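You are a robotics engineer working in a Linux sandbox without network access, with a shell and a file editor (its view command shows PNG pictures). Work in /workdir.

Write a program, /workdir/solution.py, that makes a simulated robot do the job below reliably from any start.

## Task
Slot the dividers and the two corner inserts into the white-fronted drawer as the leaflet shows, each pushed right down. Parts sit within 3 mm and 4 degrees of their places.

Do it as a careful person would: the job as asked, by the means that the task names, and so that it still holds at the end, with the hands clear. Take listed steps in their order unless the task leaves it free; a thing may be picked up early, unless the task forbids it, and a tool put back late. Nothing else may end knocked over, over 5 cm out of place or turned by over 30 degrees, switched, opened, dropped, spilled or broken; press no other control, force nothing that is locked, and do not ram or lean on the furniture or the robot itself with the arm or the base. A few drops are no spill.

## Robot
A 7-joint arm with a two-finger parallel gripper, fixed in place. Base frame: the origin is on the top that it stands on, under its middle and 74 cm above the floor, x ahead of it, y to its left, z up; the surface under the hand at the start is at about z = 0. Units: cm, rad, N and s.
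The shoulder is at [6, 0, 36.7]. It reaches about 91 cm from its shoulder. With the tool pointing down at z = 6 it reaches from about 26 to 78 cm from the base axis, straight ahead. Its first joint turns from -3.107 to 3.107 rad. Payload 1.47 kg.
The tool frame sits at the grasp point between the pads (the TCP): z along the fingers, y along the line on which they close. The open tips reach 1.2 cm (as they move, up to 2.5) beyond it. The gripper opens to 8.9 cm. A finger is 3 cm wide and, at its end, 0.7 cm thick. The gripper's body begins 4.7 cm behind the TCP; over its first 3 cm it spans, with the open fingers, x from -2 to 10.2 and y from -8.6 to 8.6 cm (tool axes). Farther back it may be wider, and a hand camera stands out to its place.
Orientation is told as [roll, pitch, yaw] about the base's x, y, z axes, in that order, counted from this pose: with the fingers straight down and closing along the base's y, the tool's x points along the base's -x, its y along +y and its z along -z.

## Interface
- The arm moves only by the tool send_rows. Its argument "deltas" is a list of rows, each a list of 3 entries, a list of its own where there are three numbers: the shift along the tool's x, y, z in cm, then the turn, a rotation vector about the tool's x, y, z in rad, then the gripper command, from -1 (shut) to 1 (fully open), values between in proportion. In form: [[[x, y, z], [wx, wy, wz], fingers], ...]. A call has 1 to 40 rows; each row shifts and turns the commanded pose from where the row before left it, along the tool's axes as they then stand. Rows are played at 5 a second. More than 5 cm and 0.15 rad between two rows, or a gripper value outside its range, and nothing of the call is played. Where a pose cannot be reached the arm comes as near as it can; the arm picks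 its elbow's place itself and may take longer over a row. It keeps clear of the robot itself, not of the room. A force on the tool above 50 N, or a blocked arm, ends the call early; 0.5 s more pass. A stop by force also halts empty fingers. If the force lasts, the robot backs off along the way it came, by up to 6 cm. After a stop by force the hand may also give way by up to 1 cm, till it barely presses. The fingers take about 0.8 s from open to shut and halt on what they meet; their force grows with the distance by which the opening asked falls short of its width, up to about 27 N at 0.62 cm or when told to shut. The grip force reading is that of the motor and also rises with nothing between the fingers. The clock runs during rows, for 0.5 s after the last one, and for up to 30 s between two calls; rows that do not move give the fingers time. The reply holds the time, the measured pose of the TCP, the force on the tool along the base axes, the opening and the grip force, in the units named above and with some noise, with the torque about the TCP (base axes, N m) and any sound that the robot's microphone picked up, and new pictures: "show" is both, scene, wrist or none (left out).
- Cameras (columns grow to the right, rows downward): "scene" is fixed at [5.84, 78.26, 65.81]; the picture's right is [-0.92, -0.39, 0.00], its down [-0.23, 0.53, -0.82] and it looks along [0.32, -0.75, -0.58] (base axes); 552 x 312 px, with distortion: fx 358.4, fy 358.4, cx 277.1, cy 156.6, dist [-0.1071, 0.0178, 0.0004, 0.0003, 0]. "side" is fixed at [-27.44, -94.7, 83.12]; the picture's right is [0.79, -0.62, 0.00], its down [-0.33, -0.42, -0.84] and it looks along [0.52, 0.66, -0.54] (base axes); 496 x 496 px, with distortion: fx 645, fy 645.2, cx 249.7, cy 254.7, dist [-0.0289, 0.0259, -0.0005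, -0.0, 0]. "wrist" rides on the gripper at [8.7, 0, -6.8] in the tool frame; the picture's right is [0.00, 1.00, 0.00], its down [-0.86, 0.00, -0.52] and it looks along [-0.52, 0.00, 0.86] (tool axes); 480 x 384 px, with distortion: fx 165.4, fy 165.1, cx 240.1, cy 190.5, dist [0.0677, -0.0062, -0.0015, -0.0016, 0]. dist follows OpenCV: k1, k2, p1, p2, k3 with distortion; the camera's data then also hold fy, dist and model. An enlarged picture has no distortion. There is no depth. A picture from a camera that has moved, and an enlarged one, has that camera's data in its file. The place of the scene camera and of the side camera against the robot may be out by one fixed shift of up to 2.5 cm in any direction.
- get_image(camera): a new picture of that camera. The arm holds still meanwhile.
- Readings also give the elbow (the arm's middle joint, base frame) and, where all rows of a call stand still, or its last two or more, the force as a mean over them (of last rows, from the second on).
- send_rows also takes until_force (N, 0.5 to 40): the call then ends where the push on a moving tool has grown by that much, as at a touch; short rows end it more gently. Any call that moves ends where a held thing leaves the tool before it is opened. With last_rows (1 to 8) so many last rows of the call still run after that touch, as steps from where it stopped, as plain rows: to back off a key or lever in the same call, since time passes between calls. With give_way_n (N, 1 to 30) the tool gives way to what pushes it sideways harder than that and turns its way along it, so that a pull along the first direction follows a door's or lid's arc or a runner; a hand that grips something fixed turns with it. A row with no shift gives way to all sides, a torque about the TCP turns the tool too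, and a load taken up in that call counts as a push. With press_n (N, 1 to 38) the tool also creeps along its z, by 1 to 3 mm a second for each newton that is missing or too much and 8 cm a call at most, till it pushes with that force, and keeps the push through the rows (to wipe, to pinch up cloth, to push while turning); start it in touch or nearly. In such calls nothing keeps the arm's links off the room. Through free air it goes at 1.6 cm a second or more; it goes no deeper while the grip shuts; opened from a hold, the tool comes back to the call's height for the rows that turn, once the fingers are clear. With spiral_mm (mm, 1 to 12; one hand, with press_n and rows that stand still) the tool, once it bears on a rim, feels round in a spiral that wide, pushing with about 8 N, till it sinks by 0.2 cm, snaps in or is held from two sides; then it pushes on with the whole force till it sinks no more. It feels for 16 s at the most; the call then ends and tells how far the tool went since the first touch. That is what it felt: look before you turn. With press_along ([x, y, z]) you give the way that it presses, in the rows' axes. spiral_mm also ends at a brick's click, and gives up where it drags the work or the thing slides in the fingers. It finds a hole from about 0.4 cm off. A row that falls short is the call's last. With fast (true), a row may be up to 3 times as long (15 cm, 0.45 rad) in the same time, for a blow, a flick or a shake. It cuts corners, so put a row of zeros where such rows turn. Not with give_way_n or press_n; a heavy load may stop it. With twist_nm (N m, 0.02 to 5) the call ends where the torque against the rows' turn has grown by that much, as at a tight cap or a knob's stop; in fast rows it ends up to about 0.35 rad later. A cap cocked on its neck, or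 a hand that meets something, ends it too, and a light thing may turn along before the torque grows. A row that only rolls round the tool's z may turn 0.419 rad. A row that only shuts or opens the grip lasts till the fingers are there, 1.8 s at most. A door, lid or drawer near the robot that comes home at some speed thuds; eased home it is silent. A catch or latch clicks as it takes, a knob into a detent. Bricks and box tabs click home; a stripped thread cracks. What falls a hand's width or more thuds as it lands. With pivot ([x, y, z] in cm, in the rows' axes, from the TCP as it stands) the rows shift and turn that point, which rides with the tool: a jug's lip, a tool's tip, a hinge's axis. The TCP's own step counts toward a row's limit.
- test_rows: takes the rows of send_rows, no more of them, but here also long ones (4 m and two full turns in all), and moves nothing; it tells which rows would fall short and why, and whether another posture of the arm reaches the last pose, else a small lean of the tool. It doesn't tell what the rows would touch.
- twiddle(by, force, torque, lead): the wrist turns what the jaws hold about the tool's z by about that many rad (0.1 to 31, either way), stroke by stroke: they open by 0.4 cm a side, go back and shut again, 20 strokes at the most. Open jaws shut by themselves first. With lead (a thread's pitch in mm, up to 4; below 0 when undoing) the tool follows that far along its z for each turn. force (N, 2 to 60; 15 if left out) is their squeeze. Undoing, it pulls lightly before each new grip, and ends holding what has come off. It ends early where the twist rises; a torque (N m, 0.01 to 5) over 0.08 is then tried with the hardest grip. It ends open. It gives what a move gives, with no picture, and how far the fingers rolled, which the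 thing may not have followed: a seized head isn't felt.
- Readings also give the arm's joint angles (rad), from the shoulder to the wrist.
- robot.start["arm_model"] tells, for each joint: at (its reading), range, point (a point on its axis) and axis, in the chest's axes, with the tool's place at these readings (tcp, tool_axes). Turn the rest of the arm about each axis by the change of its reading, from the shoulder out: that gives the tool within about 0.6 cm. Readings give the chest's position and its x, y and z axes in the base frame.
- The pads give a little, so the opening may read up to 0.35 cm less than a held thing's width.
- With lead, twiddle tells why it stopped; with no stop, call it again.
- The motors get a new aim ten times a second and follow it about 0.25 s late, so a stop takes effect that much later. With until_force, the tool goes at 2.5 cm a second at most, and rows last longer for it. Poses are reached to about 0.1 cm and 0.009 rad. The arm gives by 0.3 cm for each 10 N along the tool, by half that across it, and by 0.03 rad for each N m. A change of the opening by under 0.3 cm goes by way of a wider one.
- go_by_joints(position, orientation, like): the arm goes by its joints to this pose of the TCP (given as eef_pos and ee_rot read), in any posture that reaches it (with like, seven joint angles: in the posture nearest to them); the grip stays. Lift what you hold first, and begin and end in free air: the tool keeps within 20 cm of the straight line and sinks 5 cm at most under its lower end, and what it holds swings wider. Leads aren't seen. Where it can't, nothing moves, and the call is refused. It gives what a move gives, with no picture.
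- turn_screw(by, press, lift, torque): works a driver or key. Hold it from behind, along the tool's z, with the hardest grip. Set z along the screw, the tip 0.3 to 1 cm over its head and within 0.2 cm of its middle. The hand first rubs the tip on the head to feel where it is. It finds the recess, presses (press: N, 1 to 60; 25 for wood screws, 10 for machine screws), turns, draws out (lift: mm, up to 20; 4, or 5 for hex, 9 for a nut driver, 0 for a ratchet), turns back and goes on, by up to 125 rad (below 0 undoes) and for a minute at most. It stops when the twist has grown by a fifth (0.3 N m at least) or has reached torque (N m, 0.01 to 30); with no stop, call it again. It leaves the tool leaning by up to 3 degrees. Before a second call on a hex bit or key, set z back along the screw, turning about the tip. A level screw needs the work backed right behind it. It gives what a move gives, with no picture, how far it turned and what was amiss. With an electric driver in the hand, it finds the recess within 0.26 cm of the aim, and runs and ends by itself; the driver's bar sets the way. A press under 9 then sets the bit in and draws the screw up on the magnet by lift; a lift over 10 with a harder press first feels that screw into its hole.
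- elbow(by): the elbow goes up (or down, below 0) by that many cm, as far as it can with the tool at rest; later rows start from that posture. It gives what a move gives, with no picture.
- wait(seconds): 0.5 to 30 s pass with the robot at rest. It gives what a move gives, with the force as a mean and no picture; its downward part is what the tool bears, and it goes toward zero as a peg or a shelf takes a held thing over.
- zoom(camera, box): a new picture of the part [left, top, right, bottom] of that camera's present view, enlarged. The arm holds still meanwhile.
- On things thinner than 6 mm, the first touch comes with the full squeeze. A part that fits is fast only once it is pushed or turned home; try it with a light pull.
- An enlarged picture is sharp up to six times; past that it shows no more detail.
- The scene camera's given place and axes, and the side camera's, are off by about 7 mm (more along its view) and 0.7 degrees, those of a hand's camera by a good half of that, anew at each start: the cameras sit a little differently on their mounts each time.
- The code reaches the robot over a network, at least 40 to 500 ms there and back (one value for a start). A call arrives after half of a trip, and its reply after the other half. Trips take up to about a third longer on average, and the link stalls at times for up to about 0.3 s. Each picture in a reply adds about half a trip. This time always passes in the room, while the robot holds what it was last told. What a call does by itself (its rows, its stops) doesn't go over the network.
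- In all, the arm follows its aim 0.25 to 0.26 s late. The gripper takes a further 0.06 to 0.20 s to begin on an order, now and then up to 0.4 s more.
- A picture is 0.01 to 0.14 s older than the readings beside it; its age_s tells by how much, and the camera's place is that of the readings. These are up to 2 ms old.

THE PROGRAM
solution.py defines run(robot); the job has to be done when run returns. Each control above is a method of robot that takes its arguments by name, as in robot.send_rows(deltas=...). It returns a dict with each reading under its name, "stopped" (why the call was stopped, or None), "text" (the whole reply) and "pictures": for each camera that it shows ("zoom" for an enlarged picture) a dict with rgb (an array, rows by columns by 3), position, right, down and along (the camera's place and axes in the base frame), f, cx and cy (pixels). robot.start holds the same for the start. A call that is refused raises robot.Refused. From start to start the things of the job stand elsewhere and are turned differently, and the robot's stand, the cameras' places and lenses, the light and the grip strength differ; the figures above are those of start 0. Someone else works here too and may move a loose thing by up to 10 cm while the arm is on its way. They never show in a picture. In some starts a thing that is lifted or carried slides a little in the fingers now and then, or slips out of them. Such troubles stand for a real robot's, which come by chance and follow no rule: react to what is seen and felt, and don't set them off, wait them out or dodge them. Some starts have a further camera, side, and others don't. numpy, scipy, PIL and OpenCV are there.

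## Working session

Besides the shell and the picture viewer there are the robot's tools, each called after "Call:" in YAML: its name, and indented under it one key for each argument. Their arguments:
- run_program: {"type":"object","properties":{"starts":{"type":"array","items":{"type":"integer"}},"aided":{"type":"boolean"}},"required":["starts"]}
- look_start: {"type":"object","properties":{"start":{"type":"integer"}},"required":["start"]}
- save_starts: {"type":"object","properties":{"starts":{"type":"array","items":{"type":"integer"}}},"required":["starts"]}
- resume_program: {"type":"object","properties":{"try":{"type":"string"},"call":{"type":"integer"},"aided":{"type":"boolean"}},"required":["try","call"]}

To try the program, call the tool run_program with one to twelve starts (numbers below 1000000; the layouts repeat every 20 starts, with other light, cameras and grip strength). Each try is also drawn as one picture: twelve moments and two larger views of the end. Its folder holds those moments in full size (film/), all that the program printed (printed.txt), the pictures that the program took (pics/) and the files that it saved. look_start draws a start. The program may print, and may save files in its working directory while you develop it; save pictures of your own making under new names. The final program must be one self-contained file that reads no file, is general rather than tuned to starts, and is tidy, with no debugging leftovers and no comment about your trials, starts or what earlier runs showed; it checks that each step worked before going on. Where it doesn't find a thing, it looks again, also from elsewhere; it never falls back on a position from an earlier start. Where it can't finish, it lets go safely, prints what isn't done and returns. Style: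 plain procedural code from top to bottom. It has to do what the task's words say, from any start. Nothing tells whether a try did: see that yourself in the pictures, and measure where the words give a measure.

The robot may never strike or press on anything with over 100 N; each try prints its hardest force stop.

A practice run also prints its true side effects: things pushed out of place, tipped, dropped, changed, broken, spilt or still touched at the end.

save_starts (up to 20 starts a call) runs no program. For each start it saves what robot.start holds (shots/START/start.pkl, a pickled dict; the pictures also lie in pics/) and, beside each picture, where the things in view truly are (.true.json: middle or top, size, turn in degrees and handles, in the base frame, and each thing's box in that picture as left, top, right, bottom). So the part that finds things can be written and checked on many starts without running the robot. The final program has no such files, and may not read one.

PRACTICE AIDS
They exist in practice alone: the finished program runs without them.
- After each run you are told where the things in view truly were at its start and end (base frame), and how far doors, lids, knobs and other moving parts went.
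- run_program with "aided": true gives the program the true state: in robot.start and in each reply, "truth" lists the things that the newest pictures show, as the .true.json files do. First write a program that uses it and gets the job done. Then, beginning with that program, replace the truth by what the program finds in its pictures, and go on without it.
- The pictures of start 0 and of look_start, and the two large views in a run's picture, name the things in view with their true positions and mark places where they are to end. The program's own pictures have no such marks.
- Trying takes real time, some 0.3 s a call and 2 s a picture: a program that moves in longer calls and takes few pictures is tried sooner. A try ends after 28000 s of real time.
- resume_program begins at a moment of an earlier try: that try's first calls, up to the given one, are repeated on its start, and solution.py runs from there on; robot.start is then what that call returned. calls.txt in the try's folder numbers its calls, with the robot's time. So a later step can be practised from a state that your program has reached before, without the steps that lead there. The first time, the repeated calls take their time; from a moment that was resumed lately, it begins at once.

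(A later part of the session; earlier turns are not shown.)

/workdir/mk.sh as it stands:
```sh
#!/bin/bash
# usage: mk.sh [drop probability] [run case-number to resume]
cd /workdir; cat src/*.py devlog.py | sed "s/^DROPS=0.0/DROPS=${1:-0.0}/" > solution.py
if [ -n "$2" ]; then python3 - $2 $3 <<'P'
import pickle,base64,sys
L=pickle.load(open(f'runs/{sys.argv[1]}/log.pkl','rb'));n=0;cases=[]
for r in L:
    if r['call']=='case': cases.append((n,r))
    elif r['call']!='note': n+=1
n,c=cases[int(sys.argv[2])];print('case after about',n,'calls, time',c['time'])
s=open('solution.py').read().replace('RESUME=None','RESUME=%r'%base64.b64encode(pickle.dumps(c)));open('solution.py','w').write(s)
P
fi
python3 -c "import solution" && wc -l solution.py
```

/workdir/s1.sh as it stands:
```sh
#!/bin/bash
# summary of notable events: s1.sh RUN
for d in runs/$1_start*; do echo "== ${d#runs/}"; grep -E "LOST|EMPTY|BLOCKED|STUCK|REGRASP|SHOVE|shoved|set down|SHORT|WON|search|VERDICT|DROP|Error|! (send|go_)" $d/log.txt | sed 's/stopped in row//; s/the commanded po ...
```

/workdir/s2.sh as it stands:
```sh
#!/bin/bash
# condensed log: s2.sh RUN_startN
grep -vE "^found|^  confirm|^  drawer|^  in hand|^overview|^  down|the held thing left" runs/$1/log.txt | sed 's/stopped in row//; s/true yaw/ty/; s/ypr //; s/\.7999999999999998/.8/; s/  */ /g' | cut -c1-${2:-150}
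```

Call:
run_program:
  starts: [34,40,41,45,46,47,48,49,50,51,52,53]
  aided: true

```text
start 34: the program ran to its end; ended at 1128 s after 536 calls; force stops 0; side effects: none; picture: runs/023_start34/film.png
truly, at the start (base frame, cm): lengthwise divider middle [33.5, 14.8, 3.7], turned 0.0 degrees; lengthwise divider middle [33.5, 20.0, 3.7], turned 0.0 degrees; lengthwise divider middle [33.5, 25.2, 3.7], turned 0.0 degrees; long cross divider middle [33.5, -30.8, 3.7], turned 0.0 degrees; medium cross divider middle [26.7, -36.0, 3.7], turned 0.0 degrees; medium cross divider middle [26.7, -41.2, 3.7], turned 0.0 degrees; short cross divider middle [44.0, -36.0, 3.7], turned 0.0 degrees; short cross divider middle [44.0, -41.2, 3.7], turned 0.0 degrees; corner insert middle [41.7, 30.9, 4.0], turned 85.0 degrees; corner insert middle [40.8, -50.0, 4.0], turned 12.0 degrees; maple drawer box middle [33.5, -8.0, 5.0], turned -90.0 degrees; drawer job board middle [33.5, -8.0, 1.0], turned -90.0 degrees; drawer leaflet middle [61.8, -8.0, 13.3], turned -90.0 degrees
truly, at the end (base frame, cm): lengthwise divider middle [34.3, -15.5, 4.5], turned 0.0 degrees; lengthwise divider middle [34.2, -8.0, 4.5], turned 0.0 degrees; lengthwise divider middle [34.3, -0.5, 4.5], turned 0.0 degrees; long cross divider middle [40.3, -8.0, 4.5], turned 90.0 degrees; medium cross divider middle [34.3, -1.0, 4.5], turned -90.0 degrees; medium cross divider middle [28.3, -15.0, 4.5], turned 90.0 degrees; short cross divider middle [28.3, 2.7, 4.5], turned -90.0 degrees; short cross divider middle [34.4, -18.8, 4.5], turned 90.0 degrees; corner insert middle [43.3, 3.2, 4.8], turned -90.0 degrees; corner insert middle [43.6, -19.6, 4.8], turned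 90.0 degrees; maple drawer box middle [33.5, -8.0, 5.0], turned -90.0 degrees; drawer job board middle [33.5, -8.0, 1.0], turned -90.0 degrees; drawer leaflet middle [61.8, -8.0, 13.3], turned -90.0 degrees

start 40: the program ran to its end; ended at 629 s after 315 calls; force stops 0; side effects: none; picture: runs/023_start40/film.png
truly, at the start (base frame, cm): lengthwise divider middle [33.5, 24.8, 3.7], turned 0.0 degrees; lengthwise divider middle [33.5, 30.0, 3.7], turned 0.0 degrees; lengthwise divider middle [33.5, 35.2, 3.7], turned 0.0 degrees; long cross divider middle [33.5, -20.8, 3.7], turned 0.0 degrees; medium cross divider middle [26.7, -26.0, 3.7], turned 0.0 degrees; medium cross divider middle [26.7, -31.2, 3.7], turned 0.0 degrees; short cross divider middle [44.0, -26.0, 3.7], turned 0.0 degrees; short cross divider middle [44.0, -31.2, 3.7], turned 0.0 degrees; corner insert middle [44.9, 40.7, 4.0], turned -102.0 degrees; corner insert middle [42.2, -37.8, 4.0], turned 118.0 degrees; drawer leaflet middle [61.8, 2.0, 13.3], turned -90.0 degrees; maple drawer box middle [33.4, 2.0, 5.0], turned -90.0 degrees; drawer job board middle [33.5, 2.0, 1.0], turned -90.0 degrees
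truly, at the end (base frame, cm): lengthwise divider middle [34.3, -5.4, 4.5], turned 0.0 degrees; lengthwise divider middle [34.3, 2.0, 4.5], turned 0.0 degrees; lengthwise divider middle [34.3, 9.6, 4.5], turned 0.0 degrees; long cross divider middle [40.3, 2.1, 4.5], turned 90.0 degrees; medium cross divider middle [34.3, 9.1, 4.5], turned -90.0 degrees; medium cross divider middle [28.3, -5.0, 4.5], turned 90.0 degrees; short cross divider middle [28.3, 12.9, 4.5], turned -90.0 degrees; short cross divider middle [34.3, -8.7, 4.5], turned 90.0 degrees; corner insert middle [43.6, 13.5, 4.8], turned -91.0 degrees; corner insert middle [43.5, -9.3, 4.8], turned -91.0 degrees; maple drawer box middle [33.5, 2.0, 5.0], turned -90.0 degrees; drawer job board middle [33.5, 2.0, 1.0], turned -90.0 degrees; drawer leaflet middle [61.8, 2.0, 13.3], turned -90.0 degrees

start 41: the program ran to its end; ended at 850 s after 413 calls; force stops 0; side effects: none; picture: runs/023_start41/film.png
truly, at the start (base frame, cm): lengthwise divider middle [33.5, 4.8, 3.7], turned 0.0 degrees; lengthwise divider middle [33.5, 10.0, 3.7], turned 0.0 degrees; lengthwise divider middle [33.5, 15.2, 3.7], turned 0.0 degrees; long cross divider middle [33.5, -40.8, 3.7], turned 0.0 degrees; medium cross divider middle [26.7, -46.0, 3.7], turned 0.0 degrees; medium cross divider middle [26.7, -51.2, 3.7], turned 0.0 degrees; short cross divider middle [44.0, -46.0, 3.7], turned 0.0 degrees; short cross divider middle [44.0, -51.2, 3.7], turned 0.0 degrees; corner insert middle [47.0, 21.6, 4.0], turned -124.0 degrees; corner insert middle [35.6, -60.6, 4.0], turned 99.0 degrees; drawer leaflet middle [61.8, -18.0, 13.3], turned -90.0 degrees; maple drawer box middle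 [33.5, -18.0, 5.0], turned -90.0 degrees; drawer job board middle [33.5, -18.0, 1.0], turned -90.0 degrees
truly, at the end (base frame, cm): lengthwise divider middle [34.3, -25.5, 4.5], turned 0.0 degrees; lengthwise divider middle [34.4, -18.0, 4.5], turned 0.0 degrees; lengthwise divider middle [34.4, -10.4, 4.5], turned 0.0 degrees; long cross divider middle [40.4, -18.0, 4.5], turned 90.0 degrees; medium cross divider middle [34.3, -10.9, 4.5], turned -90.0 degrees; medium cross divider middle [28.4, -25.1, 4.5], turned 90.0 degrees; short cross divider middle [28.4, -7.2, 4.5], turned -90.0 degrees; short cross divider middle [34.3, -28.7, 4.5], turned 90.0 degrees; corner insert middle [43.5, -6.6, 4.8], turned -89.0 degrees; corner insert middle [43.4, -29.5, 4.8], turned -90.0 degrees; maple drawer box middle [33.5, -18.0, 5.0], turned -90.0 degrees; drawer job board middle [33.5, -18.0, 1.0], turned -90.0 degrees; drawer leaflet middle [61.8, -18.0, 13.3], turned -90.0 degrees

start 45: the program ran to its end; ended at 625 s after 312 calls; force stops 0; side effects: none; picture: runs/023_start45/film.png
truly, at the start (base frame, cm): lengthwise divider middle [33.5, 4.8, 3.7], turned 0.0 degrees; lengthwise divider middle [33.5, 10.0, 3.7], turned 0.0 degrees; lengthwise divider middle [33.5, 15.2, 3.7], turned 0.0 degrees; long cross divider middle [33.5, -40.8, 3.7], turned 0.0 degrees; medium cross divider middle [26.7, -46.0, 3.7], turned 0.0 degrees; medium cross divider middle [26.7, -51.2, 3.7], turned 0.0 degrees; short cross divider middle [44.0, -46.0, 3.7], turned 0.0 degrees; short cross divider middle [44.0, -51.2, 3.7], turned 0.0 degrees; corner insert middle [40.6, 21.3, 4.0], turned 71.0 degrees; corner insert middle [39.6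, -60.2, 4.0], turned -42.0 degrees; maple drawer box middle [33.5, -18.0, 5.0], turned -90.0 degrees; drawer leaflet middle [62.2, -17.9, 13.3], turned -91.0 degrees; drawer job board middle [33.5, -18.0, 1.0], turned -90.0 degrees
truly, at the end (base frame, cm): lengthwise divider middle [34.3, -25.4, 4.5], turned 0.0 degrees; lengthwise divider middle [34.3, -18.0, 4.5], turned 0.0 degrees; lengthwise divider middle [34.3, -10.5, 4.5], turned 0.0 degrees; long cross divider middle [40.3, -18.0, 4.5], turned 90.0 degrees; medium cross divider middle [34.3, -11.0, 4.5], turned -90.0 degrees; medium cross divider middle [28.3, -25.0, 4.5], turned 90.0 degrees; short cross divider middle [28.3, -7.2, 4.5], turned -90.0 degrees; short cross divider middle [34.3, -28.7, 4.5], turned 90.0 degrees; corner insert middle [43.4, -6.8, 4.8], turned 90.0 degrees; corner insert middle [43.4, -29.2, 4.8], turned 90.0 degrees; maple drawer box middle [33.5, -18.0, 5.0], turned -90.0 degrees; drawer job board middle [33.5, -18.0, 1.0], turned -90.0 degrees; drawer leaflet middle [62.2, -17.9, 13.3], turned -91.0 degrees

start 46: the program ran to its end; ended at 651 s after 314 calls; force stops 0; side effects: none; picture: runs/023_start46/film.png
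truly, at the start (base frame, cm): lengthwise divider middle [33.5, 14.8, 3.7], turned 0.0 degrees; lengthwise divider middle [33.5, 20.0, 3.7], turned 0.0 degrees; lengthwise divider middle [33.5, 25.2, 3.7], turned 0.0 degrees; long cross divider middle [33.5, -30.8, 3.7], turned 0.0 degrees; medium cross divider middle [26.7, -36.0, 3.7], turned 0.0 degrees; medium cross divider middle [26.7, -41.2, 3.7], turned 0.0 degrees; short cross divider middle [44.0, -36.0, 3.7], turned 0.0 degrees; short cross divider middle [44.0, -41.2, 3.7], turned 0.0 degrees; corner insert middle [46.5, 32.4, 4.0], turned -146.0 degrees; corner insert middle [41.4, -47.3, 4.0], turned 78.0 degrees; drawer leaflet middle [61.8, -8.0, 13.3], turned -90.0 degrees; maple drawer box middle [33.5, -8.0, 5.0], turned -90.0 degrees; drawer job board middle [33.5, -8.0, 1.0], turned -90.0 degrees
truly, at the end (base frame, cm): lengthwise divider middle [34.4, -15.5, 4.5], turned 0.0 degrees; lengthwise divider middle [34.4, -8.0, 4.5], turned 0.0 degrees; lengthwise divider middle [34.3, -0.5, 4.5], turned 0.0 degrees; long cross divider middle [40.3, -8.0, 4.5], turned 90.0 degrees; medium cross divider middle [34.4, -1.0, 4.5], turned -90.0 degrees; medium cross divider middle [28.4, -15.0, 4.5], turned 90.0 degrees; short cross divider middle [28.3, 2.8, 4.5], turned -90.0 degrees; short cross divider middle [34.4, -18.8, 4.5], turned 90.0 degrees; corner insert middle [43.6, 3.3, 4.8], turned 90.0 degrees; corner insert middle [43.6, -19.5, 4.8], turned 90.0 degrees; maple drawer box middle [33.5, -8.0, 5.0], turned -90.0 degrees; drawer job board middle [33.5, -8.0, 1.0], turned -90.0 degrees; drawer leaflet middle [61.8, -8.0, 13.3], turned -90.0 degrees

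start 47: the program ran to its end; ended at 703 s after 302 calls; force stops 0; side effects: none; picture: runs/023_start47/film.png
truly, at the start (base frame, cm): lengthwise divider middle [33.5, 14.8, 3.7], turned 0.0 degrees; lengthwise divider middle [33.5, 20.0, 3.7], turned 0.0 degrees; lengthwise divider middle [33.5, 25.2, 3.7], turned 0.0 degrees; long cross divider middle [33.5, -30.8, 3.7], turned 0.0 degrees; medium cross divider middle [26.7, -36.0, 3.7], turned 0.0 degrees; medium cross divider middle [26.7, -41.2, 3.7], turned 0.0 degrees; short cross divider middle [44.0, -36.0, 3.7], turned 0.0 degrees; short cross divider middle [44.0, -41.2, 3.7], turned 0.0 degrees; corner insert middle [45.3, 31.2, 4.0], turned 115.0 degrees; corner insert middle [38.5, -48.2, 4.0], turned 0.0 degrees; drawer leaflet middle [61.8, -8.0, 13.3], turned -90.0 degrees; maple drawer box middle [33.5, -8.0, 5.0], turned -90.0 degrees; drawer job board middle [33.5, -8.0, 1.0], turned -90.0 degrees
truly, at the end (base frame, cm): lengthwise divider middle [34.3, -15.5, 4.5], turned 0.0 degrees; lengthwise divider middle [34.3, -8.0, 4.5], turned 0.0 degrees; lengthwise divider middle [34.3, -0.5, 4.5], turned 0.0 degrees; long cross divider middle [40.3, -8.0, 4.5], turned 90.0 degrees; medium cross divider middle [34.3, -1.0, 4.5], turned -90.0 degrees; medium cross divider middle [28.3, -15.0, 4.5], turned 90.0 degrees; short cross divider middle [28.3, 2.8, 4.5], turned -90.0 degrees; short cross divider middle [34.4, -18.7, 4.5], turned 90.0 degrees; corner insert middle [43.3, 3.3, 4.8], turned 90.0 degrees; corner insert middle [43.6, -19.3, 4.8], turned 90.0 degrees; maple drawer box middle [33.5, -8.0, 5.0], turned -90.0 degrees; drawer job board middle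 [33.5, -8.0, 1.0], turned -90.0 degrees; drawer leaflet middle [61.8, -8.0, 13.3], turned -90.0 degrees

start 48: the program ran to its end; ended at 628 s after 313 calls; force stops 0; side effects: none; picture: runs/023_start48/film.png
truly, at the start (base frame, cm): lengthwise divider middle [33.5, 24.8, 3.7], turned 0.0 degrees; lengthwise divider middle [33.5, 30.0, 3.7], turned 0.0 degrees; lengthwise divider middle [33.5, 35.2, 3.7], turned 0.0 degrees; long cross divider middle [33.5, -20.8, 3.7], turned 0.0 degrees; medium cross divider middle [26.7, -26.0, 3.7], turned 0.0 degrees; medium cross divider middle [26.7, -31.2, 3.7], turned 0.0 degrees; short cross divider middle [44.0, -26.0, 3.7], turned 0.0 degrees; short cross divider middle [44.0, -31.2, 3.7], turned 0.0 degrees; corner insert middle [42.8, 42.9, 4.0], turned -70.0 degrees; corner insert middle [38.5, -38.2, 4.0], turned 0.0 degrees; maple drawer box middle [33.4, 2.0, 5.0], turned -90.0 degrees; crew t-shirt middle [23.0, 61.7, 4.6]; drawer job board middle [33.5, 2.0, 1.0], turned -90.0 degrees; washing tray middle [37.0, 63.5, 2.5], turned -90.0 degrees
truly, at the end (base frame, cm): lengthwise divider middle [34.3, -5.5, 4.5], turned 0.0 degrees; lengthwise divider middle [34.4, 2.1, 4.5], turned 0.0 degrees; lengthwise divider middle [34.3, 9.6, 4.5], turned 0.0 degrees; long cross divider middle [40.3, 2.0, 4.5], turned 90.0 degrees; medium cross divider middle [34.3, 9.0, 4.5], turned -90.0 degrees; medium cross divider middle [28.3, -5.0, 4.5], turned 90.0 degrees; short cross divider middle [28.3, 12.9, 4.5], turned -90.0 degrees; short cross divider middle [34.3, -8.8, 4.5], turned 90.0 degrees; corner insert middle [43.5, 13.4, 4.8], turned -89.0 degrees; corner insert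 middle [43.5, -9.4, 4.8], turned 90.0 degrees; maple drawer box middle [33.5, 2.0, 5.0], turned -90.0 degrees; drawer job board middle [33.5, 2.0, 1.0], turned -90.0 degrees; drawer leaflet middle [62.1, 2.5, 13.3], turned -89.0 degrees

start 49: the program ran to its end; ended at 689 s after 313 calls; force stops 0; side effects: none; picture: runs/023_start49/film.png
truly, at the start (base frame, cm): lengthwise divider middle [33.5, 24.8, 3.7], turned 0.0 degrees; lengthwise divider middle [33.5, 30.0, 3.7], turned 0.0 degrees; lengthwise divider middle [33.5, 35.2, 3.7], turned 0.0 degrees; long cross divider middle [33.5, -20.8, 3.7], turned 0.0 degrees; medium cross divider middle [26.7, -26.0, 3.7], turned 0.0 degrees; medium cross divider middle [26.7, -31.2, 3.7], turned 0.0 degrees; short cross divider middle [44.0, -26.0, 3.7], turned 0.0 degrees; short cross divider middle [44.0, -31.2, 3.7], turned 0.0 degrees; corner insert middle [45.4, 41.5, 4.0], turned 154.0 degrees; corner insert middle [35.6, -36.9, 4.0], turned -151.0 degrees; drawer leaflet middle [62.1, 2.5, 13.3], turned -90.0 degrees; maple drawer box middle [33.4, 2.0, 5.0], turned -90.0 degrees; drawer job board middle [33.5, 2.0, 1.0], turned -90.0 degrees
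truly, at the end (base frame, cm): lengthwise divider middle [34.4, -5.5, 4.5], turned 0.0 degrees; lengthwise divider middle [34.4, 2.0, 4.5], turned 0.0 degrees; lengthwise divider middle [34.3, 9.6, 4.5], turned 0.0 degrees; long cross divider middle [40.3, 2.0, 4.5], turned 90.0 degrees; medium cross divider middle [34.4, 9.0, 4.5], turned -90.0 degrees; medium cross divider middle [28.4, -5.1, 4.5], turned 90.0 degrees; short cross divider middle [28.3, 12.9, 4.5], turned -90.0 degrees; short cross divider middle [34.4, -8.8, 4.5], turned 90.0 degrees; corner insert middle [43.5, 13.6, 4.8], turned 90.0 degrees; corner insert middle [43.6, -9.2, 4.8], turned -90.0 degrees; maple drawer box middle [33.5, 2.0, 5.0], turned -90.0 degrees; drawer job board middle [33.5, 2.0, 1.0], turned -90.0 degrees; drawer leaflet middle [62.1, 2.5, 13.3], turned -90.0 degrees

start 50: the program ran to its end; ended at 721 s after 327 calls; force stops 0; side effects: none; picture: runs/023_start50/film.png
truly, at the start (base frame, cm): lengthwise divider middle [33.5, 4.8, 3.7], turned 0.0 degrees; lengthwise divider middle [33.5, 10.0, 3.7], turned 0.0 degrees; lengthwise divider middle [33.5, 15.2, 3.7], turned 0.0 degrees; long cross divider middle [33.5, -40.8, 3.7], turned 0.0 degrees; medium cross divider middle [26.7, -46.0, 3.7], turned 0.0 degrees; medium cross divider middle [26.7, -51.2, 3.7], turned 0.0 degrees; short cross divider middle [44.0, -46.0, 3.7], turned 0.0 degrees; short cross divider middle [44.0, -51.2, 3.7], turned 0.0 degrees; corner insert middle [35.2, 21.9, 4.0], turned 26.0 degrees; corner insert middle [36.2, -59.2, 4.0], turned -171.0 degrees; maple drawer box middle [33.5, -18.0, 5.0], turned -90.0 degrees; drawer job board middle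 [33.5, -18.0, 1.0], turned -90.0 degrees; drawer leaflet middle [61.8, -18.0, 13.3], turned -90.0 degrees
truly, at the end (base frame, cm): lengthwise divider middle [34.3, -25.5, 4.5], turned 0.0 degrees; lengthwise divider middle [34.3, -18.0, 4.5], turned 0.0 degrees; lengthwise divider middle [34.3, -10.5, 4.5], turned 0.0 degrees; long cross divider middle [40.3, -18.0, 4.5], turned 90.0 degrees; medium cross divider middle [34.3, -11.0, 4.5], turned -90.0 degrees; medium cross divider middle [28.3, -25.1, 4.5], turned 90.0 degrees; short cross divider middle [28.3, -7.2, 4.5], turned -90.0 degrees; short cross divider middle [34.3, -28.8, 4.5], turned 90.0 degrees; corner insert middle [43.5, -6.6, 4.8], turned -90.0 degrees; corner insert middle [43.3, -29.5, 4.8], turned -90.0 degrees; maple drawer box middle [33.5, -18.0, 5.0], turned -90.0 degrees; drawer job board middle [33.5, -18.0, 1.0], turned -90.0 degrees; drawer leaflet middle [61.8, -18.0, 13.3], turned -90.0 degrees

start 51: the program ran to its end; ended at 715 s after 312 calls; force stops 0; side effects: none; picture: runs/023_start51/film.png
truly, at the start (base frame, cm): lengthwise divider middle [33.5, 14.8, 3.7], turned 0.0 degrees; lengthwise divider middle [33.5, 20.0, 3.7], turned 0.0 degrees; lengthwise divider middle [33.5, 25.2, 3.7], turned 0.0 degrees; long cross divider middle [33.5, -30.8, 3.7], turned 0.0 degrees; medium cross divider middle [26.7, -36.0, 3.7], turned 0.0 degrees; medium cross divider middle [26.7, -41.2, 3.7], turned 0.0 degrees; short cross divider middle [44.0, -36.0, 3.7], turned 0.0 degrees; short cross divider middle [44.0, -41.2, 3.7], turned 0.0 degrees; corner insert middle [36.2, 31.7, 4.0], turned 73.0 degrees; corner insert middle [40.6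, -47.4, 4.0], turned 13.0 degrees; crew t-shirt middle [23.0, 51.7, 4.6]; washing tray middle [37.0, 53.5, 2.5], turned -90.0 degrees; crew t-shirt middle [50.9, 55.3, 4.6]
truly, at the end (base frame, cm): lengthwise divider middle [34.3, -15.5, 4.5], turned 0.0 degrees; lengthwise divider middle [34.3, -8.0, 4.5], turned 0.0 degrees; lengthwise divider middle [34.3, -0.5, 4.5], turned 0.0 degrees; long cross divider middle [40.3, -8.0, 4.5], turned 90.0 degrees; medium cross divider middle [34.3, -1.0, 4.5], turned -90.0 degrees; medium cross divider middle [28.3, -15.1, 4.5], turned 90.0 degrees; short cross divider middle [28.3, 2.7, 4.5], turned -90.0 degrees; short cross divider middle [34.3, -18.8, 4.5], turned 90.0 degrees; corner insert middle [43.5, 3.5, 4.8], turned 90.0 degrees; corner insert middle [43.6, -19.4, 4.8], turned 90.0 degrees; maple drawer box middle [33.5, -8.0, 5.0], turned -90.0 degrees; drawer job board middle [33.5, -8.0, 1.0], turned -90.0 degrees; drawer leaflet middle [62.5, -8.8, 13.3], turned -91.0 degrees

start 52: the program ran to its end; ended at 731 s after 340 calls; force stops 0; side effects: none; picture: runs/023_start52/film.png
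truly, at the start (base frame, cm): lengthwise divider middle [33.5, 19.8, 3.7], turned 0.0 degrees; lengthwise divider middle [33.5, 25.0, 3.7], turned 0.0 degrees; lengthwise divider middle [33.5, 30.2, 3.7], turned 0.0 degrees; long cross divider middle [33.5, -25.8, 3.7], turned 0.0 degrees; medium cross divider middle [26.7, -31.0, 3.7], turned 0.0 degrees; medium cross divider middle [26.7, -36.2, 3.7], turned 0.0 degrees; short cross divider middle [44.0, -31.0, 3.7], turned 0.0 degrees; short cross divider middle [44.0, -36.2, 3.7], turned 0.0 degrees; corner insert middle [36.2, 38.6, 4.0], turned -167.0 degrees; corner insert middle [36.9, -41.5, 4.0], turned 161.0 degrees; drawer leaflet middle [62.4, -4.3, 13.3], turned -89.0 degrees; maple drawer box middle [33.5, -3.0, 5.0], turned -90.0 degrees; drawer job board middle [33.5, -3.0, 1.0], turned -90.0 degrees
truly, at the end (base frame, cm): lengthwise divider middle [34.4, -10.5, 4.5], turned 0.0 degrees; lengthwise divider middle [34.4, -3.0, 4.5], turned 0.0 degrees; lengthwise divider middle [34.4, 4.5, 4.5], turned 0.0 degrees; long cross divider middle [40.3, -3.0, 4.5], turned 90.0 degrees; medium cross divider middle [34.4, 4.0, 4.5], turned -90.0 degrees; medium cross divider middle [28.4, -10.1, 4.5], turned 90.0 degrees; short cross divider middle [28.4, 7.8, 4.5], turned -89.0 degrees; short cross divider middle [34.4, -13.8, 4.5], turned 90.0 degrees; corner insert middle [43.5, 8.2, 4.8], turned -90.0 degrees; corner insert middle [43.3, -14.3, 4.8], turned -90.0 degrees; maple drawer box middle [33.5, -3.0, 5.0], turned -90.0 degrees; drawer job board middle [33.5, -3.0, 1.0], turned -90.0 degrees; drawer leaflet middle [62.4, -4.3, 13.3], turned -89.0 degrees

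start 53: the program ran to its end; ended at 729 s after 311 calls; force stops 0; side effects: none; picture: runs/023_start53/film.png
truly, at the start (base frame, cm): lengthwise divider middle [33.5, 14.8, 3.7], turned 0.0 degrees; lengthwise divider middle [33.5, 20.0, 3.7], turned 0.0 degrees; lengthwise divider middle [33.5, 25.2, 3.7], turned 0.0 degrees; long cross divider middle [33.5, -30.8, 3.7], turned 0.0 degrees; medium cross divider middle [26.7, -36.0, 3.7], turned 0.0 degrees; medium cross divider middle [26.7, -41.2, 3.7], turned 0.0 degrees; short cross divider middle [44.0, -36.0, 3.7], turned 0.0 degrees; short cross divider middle [44.0, -41.2, 3.7], turned 0.0 degrees; corner insert middle [45.8, 32.2, 4.0], turned 48.0 degrees; corner insert middle [38.7, -49.2, 4.0], turned -44.0 degrees; drawer leaflet middle [62.3, -7.5, 13.3], turned -89.0 degrees; maple drawer box middle [33.5, -8.0, 5.0], turned -90.0 degrees; drawer job board middle [33.5, -8.0, 1.0], turned -90.0 degrees
truly, at the end (base frame, cm): lengthwise divider middle [34.3, -15.5, 4.5], turned 0.0 degrees; lengthwise divider middle [34.3, -8.0, 4.5], turned 0.0 degrees; lengthwise divider middle [34.3, -0.5, 4.5], turned 0.0 degrees; long cross divider middle [40.3, -8.0, 4.5], turned 90.0 degrees; medium cross divider middle [34.3, -1.0, 4.5], turned -90.0 degrees; medium cross divider middle [28.3, -15.1, 4.5], turned 90.0 degrees; short cross divider middle [28.3, 2.8, 4.5], turned -90.0 degrees; short cross divider middle [34.4, -18.8, 4.5], turned 90.0 degrees; corner insert middle [43.3, 3.3, 4.8], turned 90.0 degrees; corner insert middle [43.6, -19.4, 4.8], turned 90.0 degrees; maple drawer box middle [33.5, -8.0, 5.0], turned -90.0 degrees; drawer job board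 middle [33.5, -8.0, 1.0], turned -90.0 degrees; drawer leaflet middle [62.3, -7.5, 13.3], turned -89.0 degrees
```

```bash
cd /workdir; cp -r src old/src023; ./s1.sh 023 170 4; grep -h "inspect" runs/023_*/log.txt | awk '{print $2,$3,$4}' | sort -k2 -n | head -8; grep -h "inspect" runs/023_*/log.txt | awk '{print $2,$3,$4}' | sort -k3 -n | tail -8; grep -h "^found" runs/023_*/log.txt | awk '{print $2,$3,$4}' | sort -k2 -n | head -6;  grep -h "confirm" runs/023_*/log.txt | sort -k3 -n | head -8 | cut -c1-120
```

```text
== 023_start34
     ! send_rows 405.3 [42.87, -34.37, 15.62] F [-0.2, 0.5, -0.2] op 0.01  15: the held thing left the tool; the commanded pose is [] []
  LOST 0.01 [42.87, -34.37, 15.62] 405.3
  search 0 0.79 0.51 at [ 41.5 -35.9   2.3] ypr [-11  -1  90] err [-0.08 -0.04  0.14] true yaw -11 tilt 90 430.2
  search 1 0.82 0.44 at [ 41.6 -35.9   2.5] ypr [-10  -2  93] err [-0.04 -0.02  0.28] true yaw -11 tilt 90 472.4
  REGRASP
  set down 0.13 5.52
  search 0 0.79 0.62 at [ 37.5 -23.7   8.3] ypr [ 0  0 89] err [-0.06 -0.03  0.08] true yaw 0 tilt 90 557.1
  REGRASP
  set down -0.14 0.61
  search 0 0.38 0.53 at [ 33.3 -30.8   3.8] ypr [0 1 0] err [-0.07 -0.08  0.1 ] true yaw 0 tilt 0 647.9
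  search 1 0.36 0.57 at [ 33.3 -30.7   3.8] ypr [0 0 1] err [-0.08 -0.04  0.06] true yaw 0 tilt 0 692.1
  search 2 0.45 0.56 at [ 33.3 -30.8   3.8] ypr [0 1 0] err [-0.08 -0.07  0.14] true yaw 0 tilt 0 739.5
     ! send_rows 921.0 [43.27, 3.28, 16.73] F [-0.7, 0.3, 1.7] op 0.0  18: the held thing left the tool; the commanded pose is [] []
  LOST 0.0 [43.27, 3.28, 16.73] 921.0
  search 0 0.99 0.7 at [42.2 12.6  4.8] ypr [ 90 -16  -1] err [-0.06 -0.14  0.02] true yaw 89 tilt 18 945.6
  search 1 1.03 0.45 at [42.3 12.7  5. ] ypr [-91  19   1] err [-0.02  0.04  0.19] true yaw 89 tilt 18 1008.5
VERDICT ok 1128.1
== 023_start40
VERDICT ok 628.6
== 023_start41
  search 0 1.01 0.74 at [ 34.6 -25.5   7.6] ypr [  0 -15   0] err [-0.04  0.01  0.08] true yaw 0 tilt 15 193.6
  search 0 0.57 0.0 at [ 35.7 -60.6   4. ] ypr [-80   0   0] err [ 0.05 -0.05  0.04] true yaw 99 tilt 0 649.9
     ! send_rows 699.5 [39.88, -61.15, 20.45] F [-1.0, 0.0, -0.5] op 8.85  ['row 21 (row 21: the arm is stretched; short by 0.9 cm and 0.122 rad)'] []
  search 1 1.15 0.6 at [ 35.6 -60.6   4. ] ypr [-81  -1   1] err [ 0.02 -0.01 -0.01] true yaw 99 tilt 0 699.5
VERDICT ok 850.0
== 023_start45
VERDICT ok 625.0
== 023_start46
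VERDICT ok 650.5
== 023_start47
VERDICT ok 702.5
== 023_start48
VERDICT ok 628.1
== 023_start49
VERDICT ok 688.2
== 023_start50
VERDICT ok 720.3
== 023_start51
VERDICT ok 713.9
== 023_start52
  REGRASP
  set down 0.03 6.77
  search 0 1.33 0.54 at [32.3 36.   4.1] ypr [90  1 -1] err [-0.   -0.01  0.12] true yaw -90 tilt 0 631.9
VERDICT ok 730.6
== 023_start53
VERDICT ok 728.3
medium 0.51 0.13
teal 0.54 0.67
medium 0.57 0.12
short 0.57 0.14
white 0.57 0.01
medium 0.58 0.16
white 0.58 0.26
medium 0.59 0.18
medium 0.77 0.26
short 0.62 0.26
white 0.58 0.26
teal 0.76 0.28
medium 0.7 0.37
teal 0.61 0.4
medium 0.69 0.44
teal 0.54 0.67
lengthwise 0.37 0.73
lengthwise 0.47 0.67
long 0.52 0.67
long 0.55 0.74
long 0.56 0.68
long 0.57 0.73
  confirm 2 -0.32 0.79 at [ 26.7 -41.2   3.7] ypr [0 0 0] err [-0.01  0.01 -0.02] true yaw 0 tilt 0
  confirm 2 -0.28 0.85 at [33.4  4.8  3.7] ypr [180   0   0] err [-0.05  0.02  0.02] true yaw 0 tilt 0
  confirm 2 -0.25 0.75 at [ 26.7 -41.2   3.7] ypr [0 0 0] err [-0.01  0.02  0.03] true yaw 0 tilt 0
  confirm 2 -0.23 0.81 at [33.5 10.   3.7] ypr [-180    0    0] err [-0.03  0.    0.02] true yaw 0 tilt 0
  confirm 2 -0.13 0.78 at [ 26.7 -51.2   3.7] ypr [0 0 0] err [0.04 0.02 0.03] true yaw 0 tilt 0
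  confirm 2 -0.1 0.82 at [33.5 15.2  3.7] ypr [0 0 0] err [0.04 0.02 0.03] true yaw 0 tilt 0
  confirm 2 -0.1 0.84 at [ 26.7 -41.3   3.7] ypr [0 0 0] err [-0.   -0.07 -0.02] true yaw 0 tilt 0
  confirm 2 -0.08 0.78 at [ 33.4 -30.8   3.7] ypr [0 0 0] err [-0.08  0.02 -0.02] true yaw 0 tilt 0
```

```bash
cd /workdir && ./s2.sh 023_start34 170 | sed -n '28,200p'; echo ======; grep -vE "^found|^overview" runs/023_start41/log.txt | sed -n '1,26p' | cut -c1-150; echo ...;  grep -vE "^found|^overview" runs/023_start41/log.txt | grep -A16 "^teal" | head -40| cut -c1-150
```

```text
 LOST 0.01 [42.87, -34.37, 15.62] 405.3
short 405.3
 search 0 0.79 0.51 at [ 41.5 -35.9 2.3] [-11 -1 90] err [-0.08 -0.04 0.14] ty -11 tilt 90 430.2
 search 1 0.82 0.44 at [ 41.6 -35.9 2.5] [-10 -2 93] err [-0.04 -0.02 0.28] ty -11 tilt 90 472.4
 neighbour 0.62 at [ 44. -41.2 3.8] [0 1 1] err [-0.03 0.03 0.07] ty 0 tilt 0
 REGRASP
 hover 0.09 508.5 slant 6.0 grasp [-2.7 1.79 -0. ] 5.5 8.3 to [ 37.53 -23.62 8.28]
 set down 0.13 5.52
short 527.8
 search 0 0.79 0.62 at [ 37.5 -23.7 8.3] [ 0 0 89] err [-0.06 -0.03 0.08] ty 0 tilt 90 557.1
 REGRASP
 hover 0.73 595.1 slant 61.0 grasp [-0.35 0.6 2.79] 0.6 3.4 to [ 33.47 -30.78 3.73]
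 set down -0.14 0.61
short 622.6
 search 0 0.38 0.53 at [ 33.3 -30.8 3.8] [0 1 0] err [-0.07 -0.08 0.1 ] ty 0 tilt 0 647.9
 search 1 0.36 0.57 at [ 33.3 -30.7 3.8] [0 0 1] err [-0.08 -0.04 0.06] ty 0 tilt 0 692.1
 search 2 0.45 0.56 at [ 33.3 -30.8 3.8] [0 1 0] err [-0.08 -0.07 0.14] ty 0 tilt 0 739.5
 hover 0.66 771.6 slant 1.0 grasp [-2. 0. 2.05] 0.6 1.8 to [28.25 2.85 4.53]
 ! elbow 787.1 [28.31, 4.72, 15.89] F [-0.4, 0.6, -1.0] op 0.59 ['row 1'] []
 entry 0 2.5 1.96 [0.02, -0.02, -0.01]
 pressed -0.09 804.2
short 804.2
 hover 0.12 818.5 slant 0.0 grasp [-0.5 0. 2.05] 0.6 1.8 to [ 34.3 -18.86 4.53]
 entry 0 2.5 1.89 [0.0, 0.02, -0.05]
 pressed -0.1 850.4
teal 850.4
 hover 0.12 861.8 slant 0.0 grasp [0. 0. 2.8] 5.4 7.2 to [ 43.45 -19.32 4.88]
 entry 0 2.5 1.88 [0.02, 0.01, 0.0]
 pressed -0.07 893.9
white 893.9
 hover 0.11 909.0 slant 0.0 grasp [0. 0. 2.8] 5.4 7.2 to [43.44 3.46 4.88]
 LOST 0.0 [43.27, 3.28, 16.73] 921.0
white 921.0
 search 0 0.99 0.7 at [42.2 12.6 4.8] [ 90 -16 -1] err [-0.06 -0.14 0.02] ty 89 tilt 18 945.6
 search 1 1.03 0.45 at [42.3 12.7 5. ] [-91 19 1] err [-0.02 0.04 0.19] ty 89 tilt 18 1008.5
 hover 0.22 1048.3 slant 19.0 grasp [0. 0. 2.8] 5.4 7.2 to [43.44 3.46 4.88]
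 entry 0 2.5 1.87 [-0.02, -0.01, 0.01]
 pressed -0.17 1082.2
 inspect lengthwise 0.78 0.1
 inspect lengthwise 0.8 0.03
 inspect lengthwise 0.72 0.01
 inspect long 0.71 0.06
 inspect medium 0.71 0.25
 inspect medium 0.6 0.16
 inspect short 0.64 0.19
 inspect short 0.75 0.21
 inspect teal 0.78 0.1
 inspect white 0.94 0.03
VERDICT ok 1128.1
end None
======
drawer [ 34.31 -17.97   0.94] 0.010755417969615322 0.92
lengthwise 59.0
  confirm 1 0.51 0.78 at [33.5  4.9  3.7] ypr [180   0   0] err [-0.03  0.07 -0.01] true yaw 0 tilt 0
  hover 0.18 112.4 slant 0.0 grasp [0.   0.   2.05] 0.6 1.7999999999999998 to [ 34.31 -25.47   4.49]
  confirm 2 0.4 0.82 at [33.5  4.8  3.7] ypr [180   0   0] err [-0.02  0.05 -0.01] true yaw 0 tilt 0
  drawer [ 0.03 -0.02] 0.0 0.78
  in hand at [ 34.2 -25.2  13.5] ypr [180   0   0] err [-0.03 -0.04  0.08] true yaw 0 tilt 0
  entry 0 5 0.88 [0.02, 0.02, 0.01]
  entry 0.25 2.5 1.71 [-0.02, -0.23, -0.04]
  down 8 2.88
  pressed 3.44 150.9
lengthwise 150.9
  search 0 1.01 0.74 at [ 34.6 -25.5   7.6] ypr [  0 -15   0] err [-0.04  0.01  0.08] true yaw 0 tilt 15 193.6
  hover 0.13 224.7 slant 15.0 grasp [0.   0.   2.05] 0.6 1.7999999999999998 to [ 34.34 -25.49   4.49]
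  drawer [-0.01  0.02] 0.01 0.92
  in hand at [ 34.3 -25.4  16.5] ypr [0 0 0] err [0.01 0.07 0.08] true yaw 0 tilt 0
  entry 0 2.5 1.87 [-0.05, 0.0, 0.0]
  down 4 0.05
  pressed -0.04 254.5
lengthwise 254.5
  confirm 1 0.54 0.82 at [33.5 10.1  3.7] ypr [180   0   0] err [-0.04  0.06 -0.01] true yaw 0 tilt 0
  hover 0.17 277.5 slant 0.0 grasp [0.   0.   2.05] 0.6 1.7999999999999998 to [ 34.33 -17.97   4.49]
  confirm 2 0.39 0.83 at [33.5 10.   3.7] ypr [180   0   0] err [-0.02  0.03 -0.01] true yaw 0 tilt 0
  drawer [-0.03 -0.02] 0.01 0.85
  in hand at [ 34.2 -18.   13.6] ypr [-180    0    0] err [-0.06 -0.    0.02] true yaw 0 tilt 0
  entry 0 2.5 1.83 [0.02, -0.02, -0.03]
...
teal 621.7
  search 0 0.57 0.0 at [ 35.7 -60.6   4. ] ypr [-80   0   0] err [ 0.05 -0.05  0.04] true yaw 99 tilt 0 649.9
     ! send_rows 699.5 [39.88, -61.15, 20.45] F [-1.0, 0.0, -0.5] op 8.85  ['row 21 (row 21: the arm is stretched; short by 0.9 cm and 0.122 rad)'] []
  search 1 1.15 0.6 at [ 35.6 -60.6   4. ] ypr [-81  -1   1] err [ 0.02 -0.01 -0.01] true yaw 99 tilt 0 699.5
  hover 0.14 735.1 slant 1.0 grasp [0.  0.  2.8] 5.4 7.2 to [ 43.47 -29.38   4.84]
  drawer [ 0.04 -0.  ] -0.07 0.79
  in hand at [ 43.3 -29.4  14. ] ypr [90  0  0] err [-0.05 -0.03  0.03] true yaw -90 tilt 1
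  entry 0 2.5 1.84 [-0.02, -0.04, -0.01]
  down 4 2.81
  pressed -0.04 770.6
white 770.6
  confirm 1 0.63 0.79 at [47.  21.6  4. ] ypr [-124    0    0] err [-0.02  0.01  0.04] true yaw -124 tilt 0
  hover 0.15 788.5 slant 0.0 grasp [0.  0.  2.8] 5.4 7.2 to [43.52 -6.6   4.84]
  confirm 2 0.58 0.87 at [47.  21.6  4. ] ypr [-124    0    0] err [0.   0.03 0.04] true yaw -124 tilt 0
  drawer [-0.06  0.  ] -0.05 0.79
  in hand at [43.5 -6.4 14. ] ypr [-90   0   0] err [ 0.03 -0.    0.07] true yaw -90 tilt 0
  entry 0 2.5 1.82 [-0.01, -0.02, 0.01]
```

View /workdir/runs/023_start34/film.png

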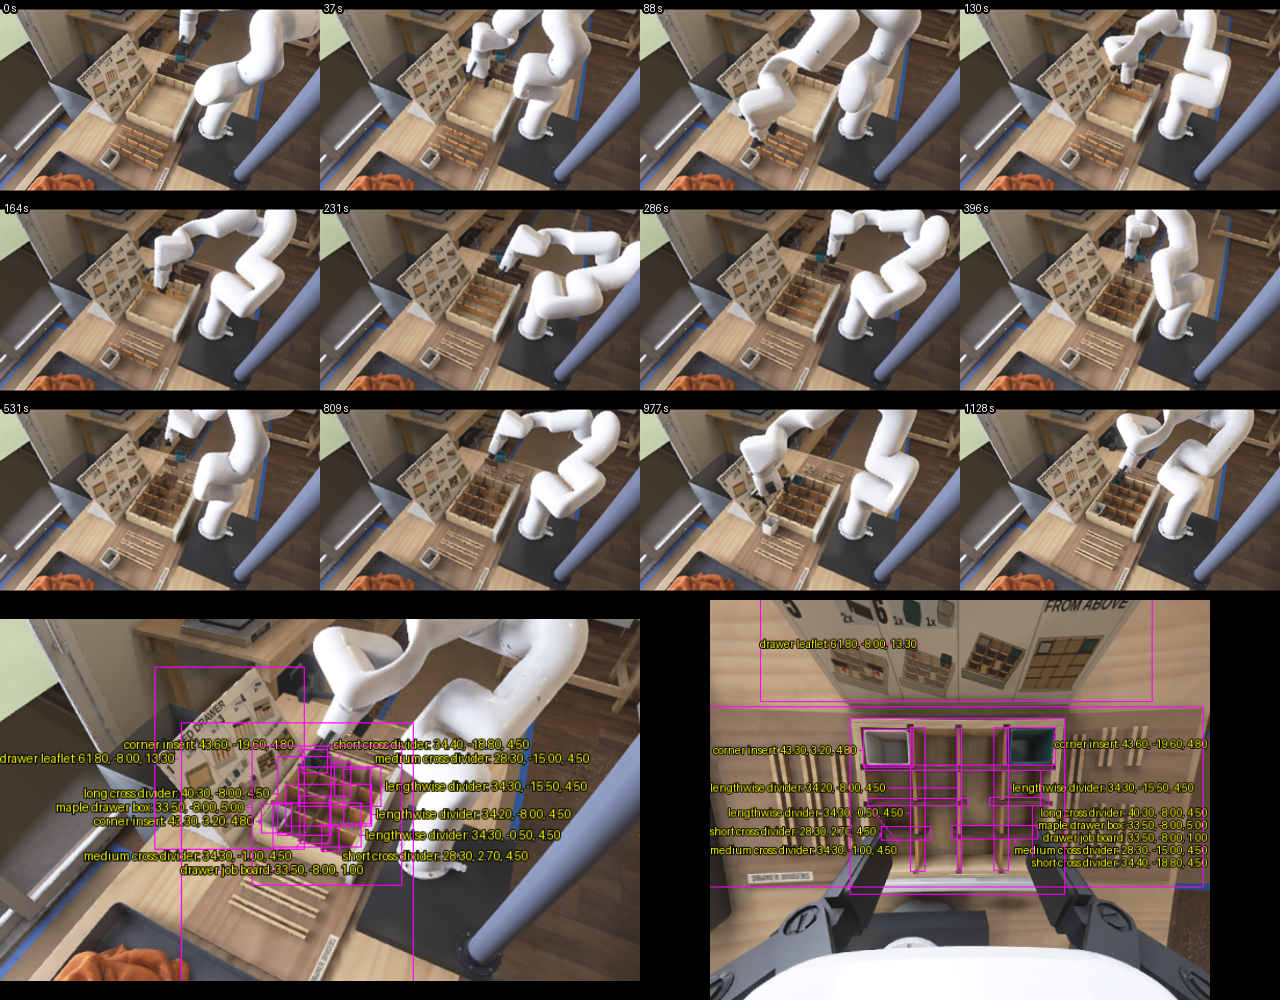

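```bash
cd /workdir && grep "^found" runs/023_start41/log.txt | tail -3 | cut -c1-140; ./mk.sh 0.25
```

```text
found short 0.7 0.73 at [ 44.  -51.2   3.7] ypr [0 0 0] err [ 0.02  0.03 -0.01] true yaw 0 tilt 0
found teal 0.67 0.45 at [ 35.7 -60.3   4. ] ypr [-80   0   0] err [0.09 0.25 0.04] true yaw 99 tilt 0
found white 1.09 0.82 at [47.  21.7  4. ] ypr [-124    0    0] err [-0.    0.07  0.04] true yaw -124 tilt 0
1736 solution.py
```

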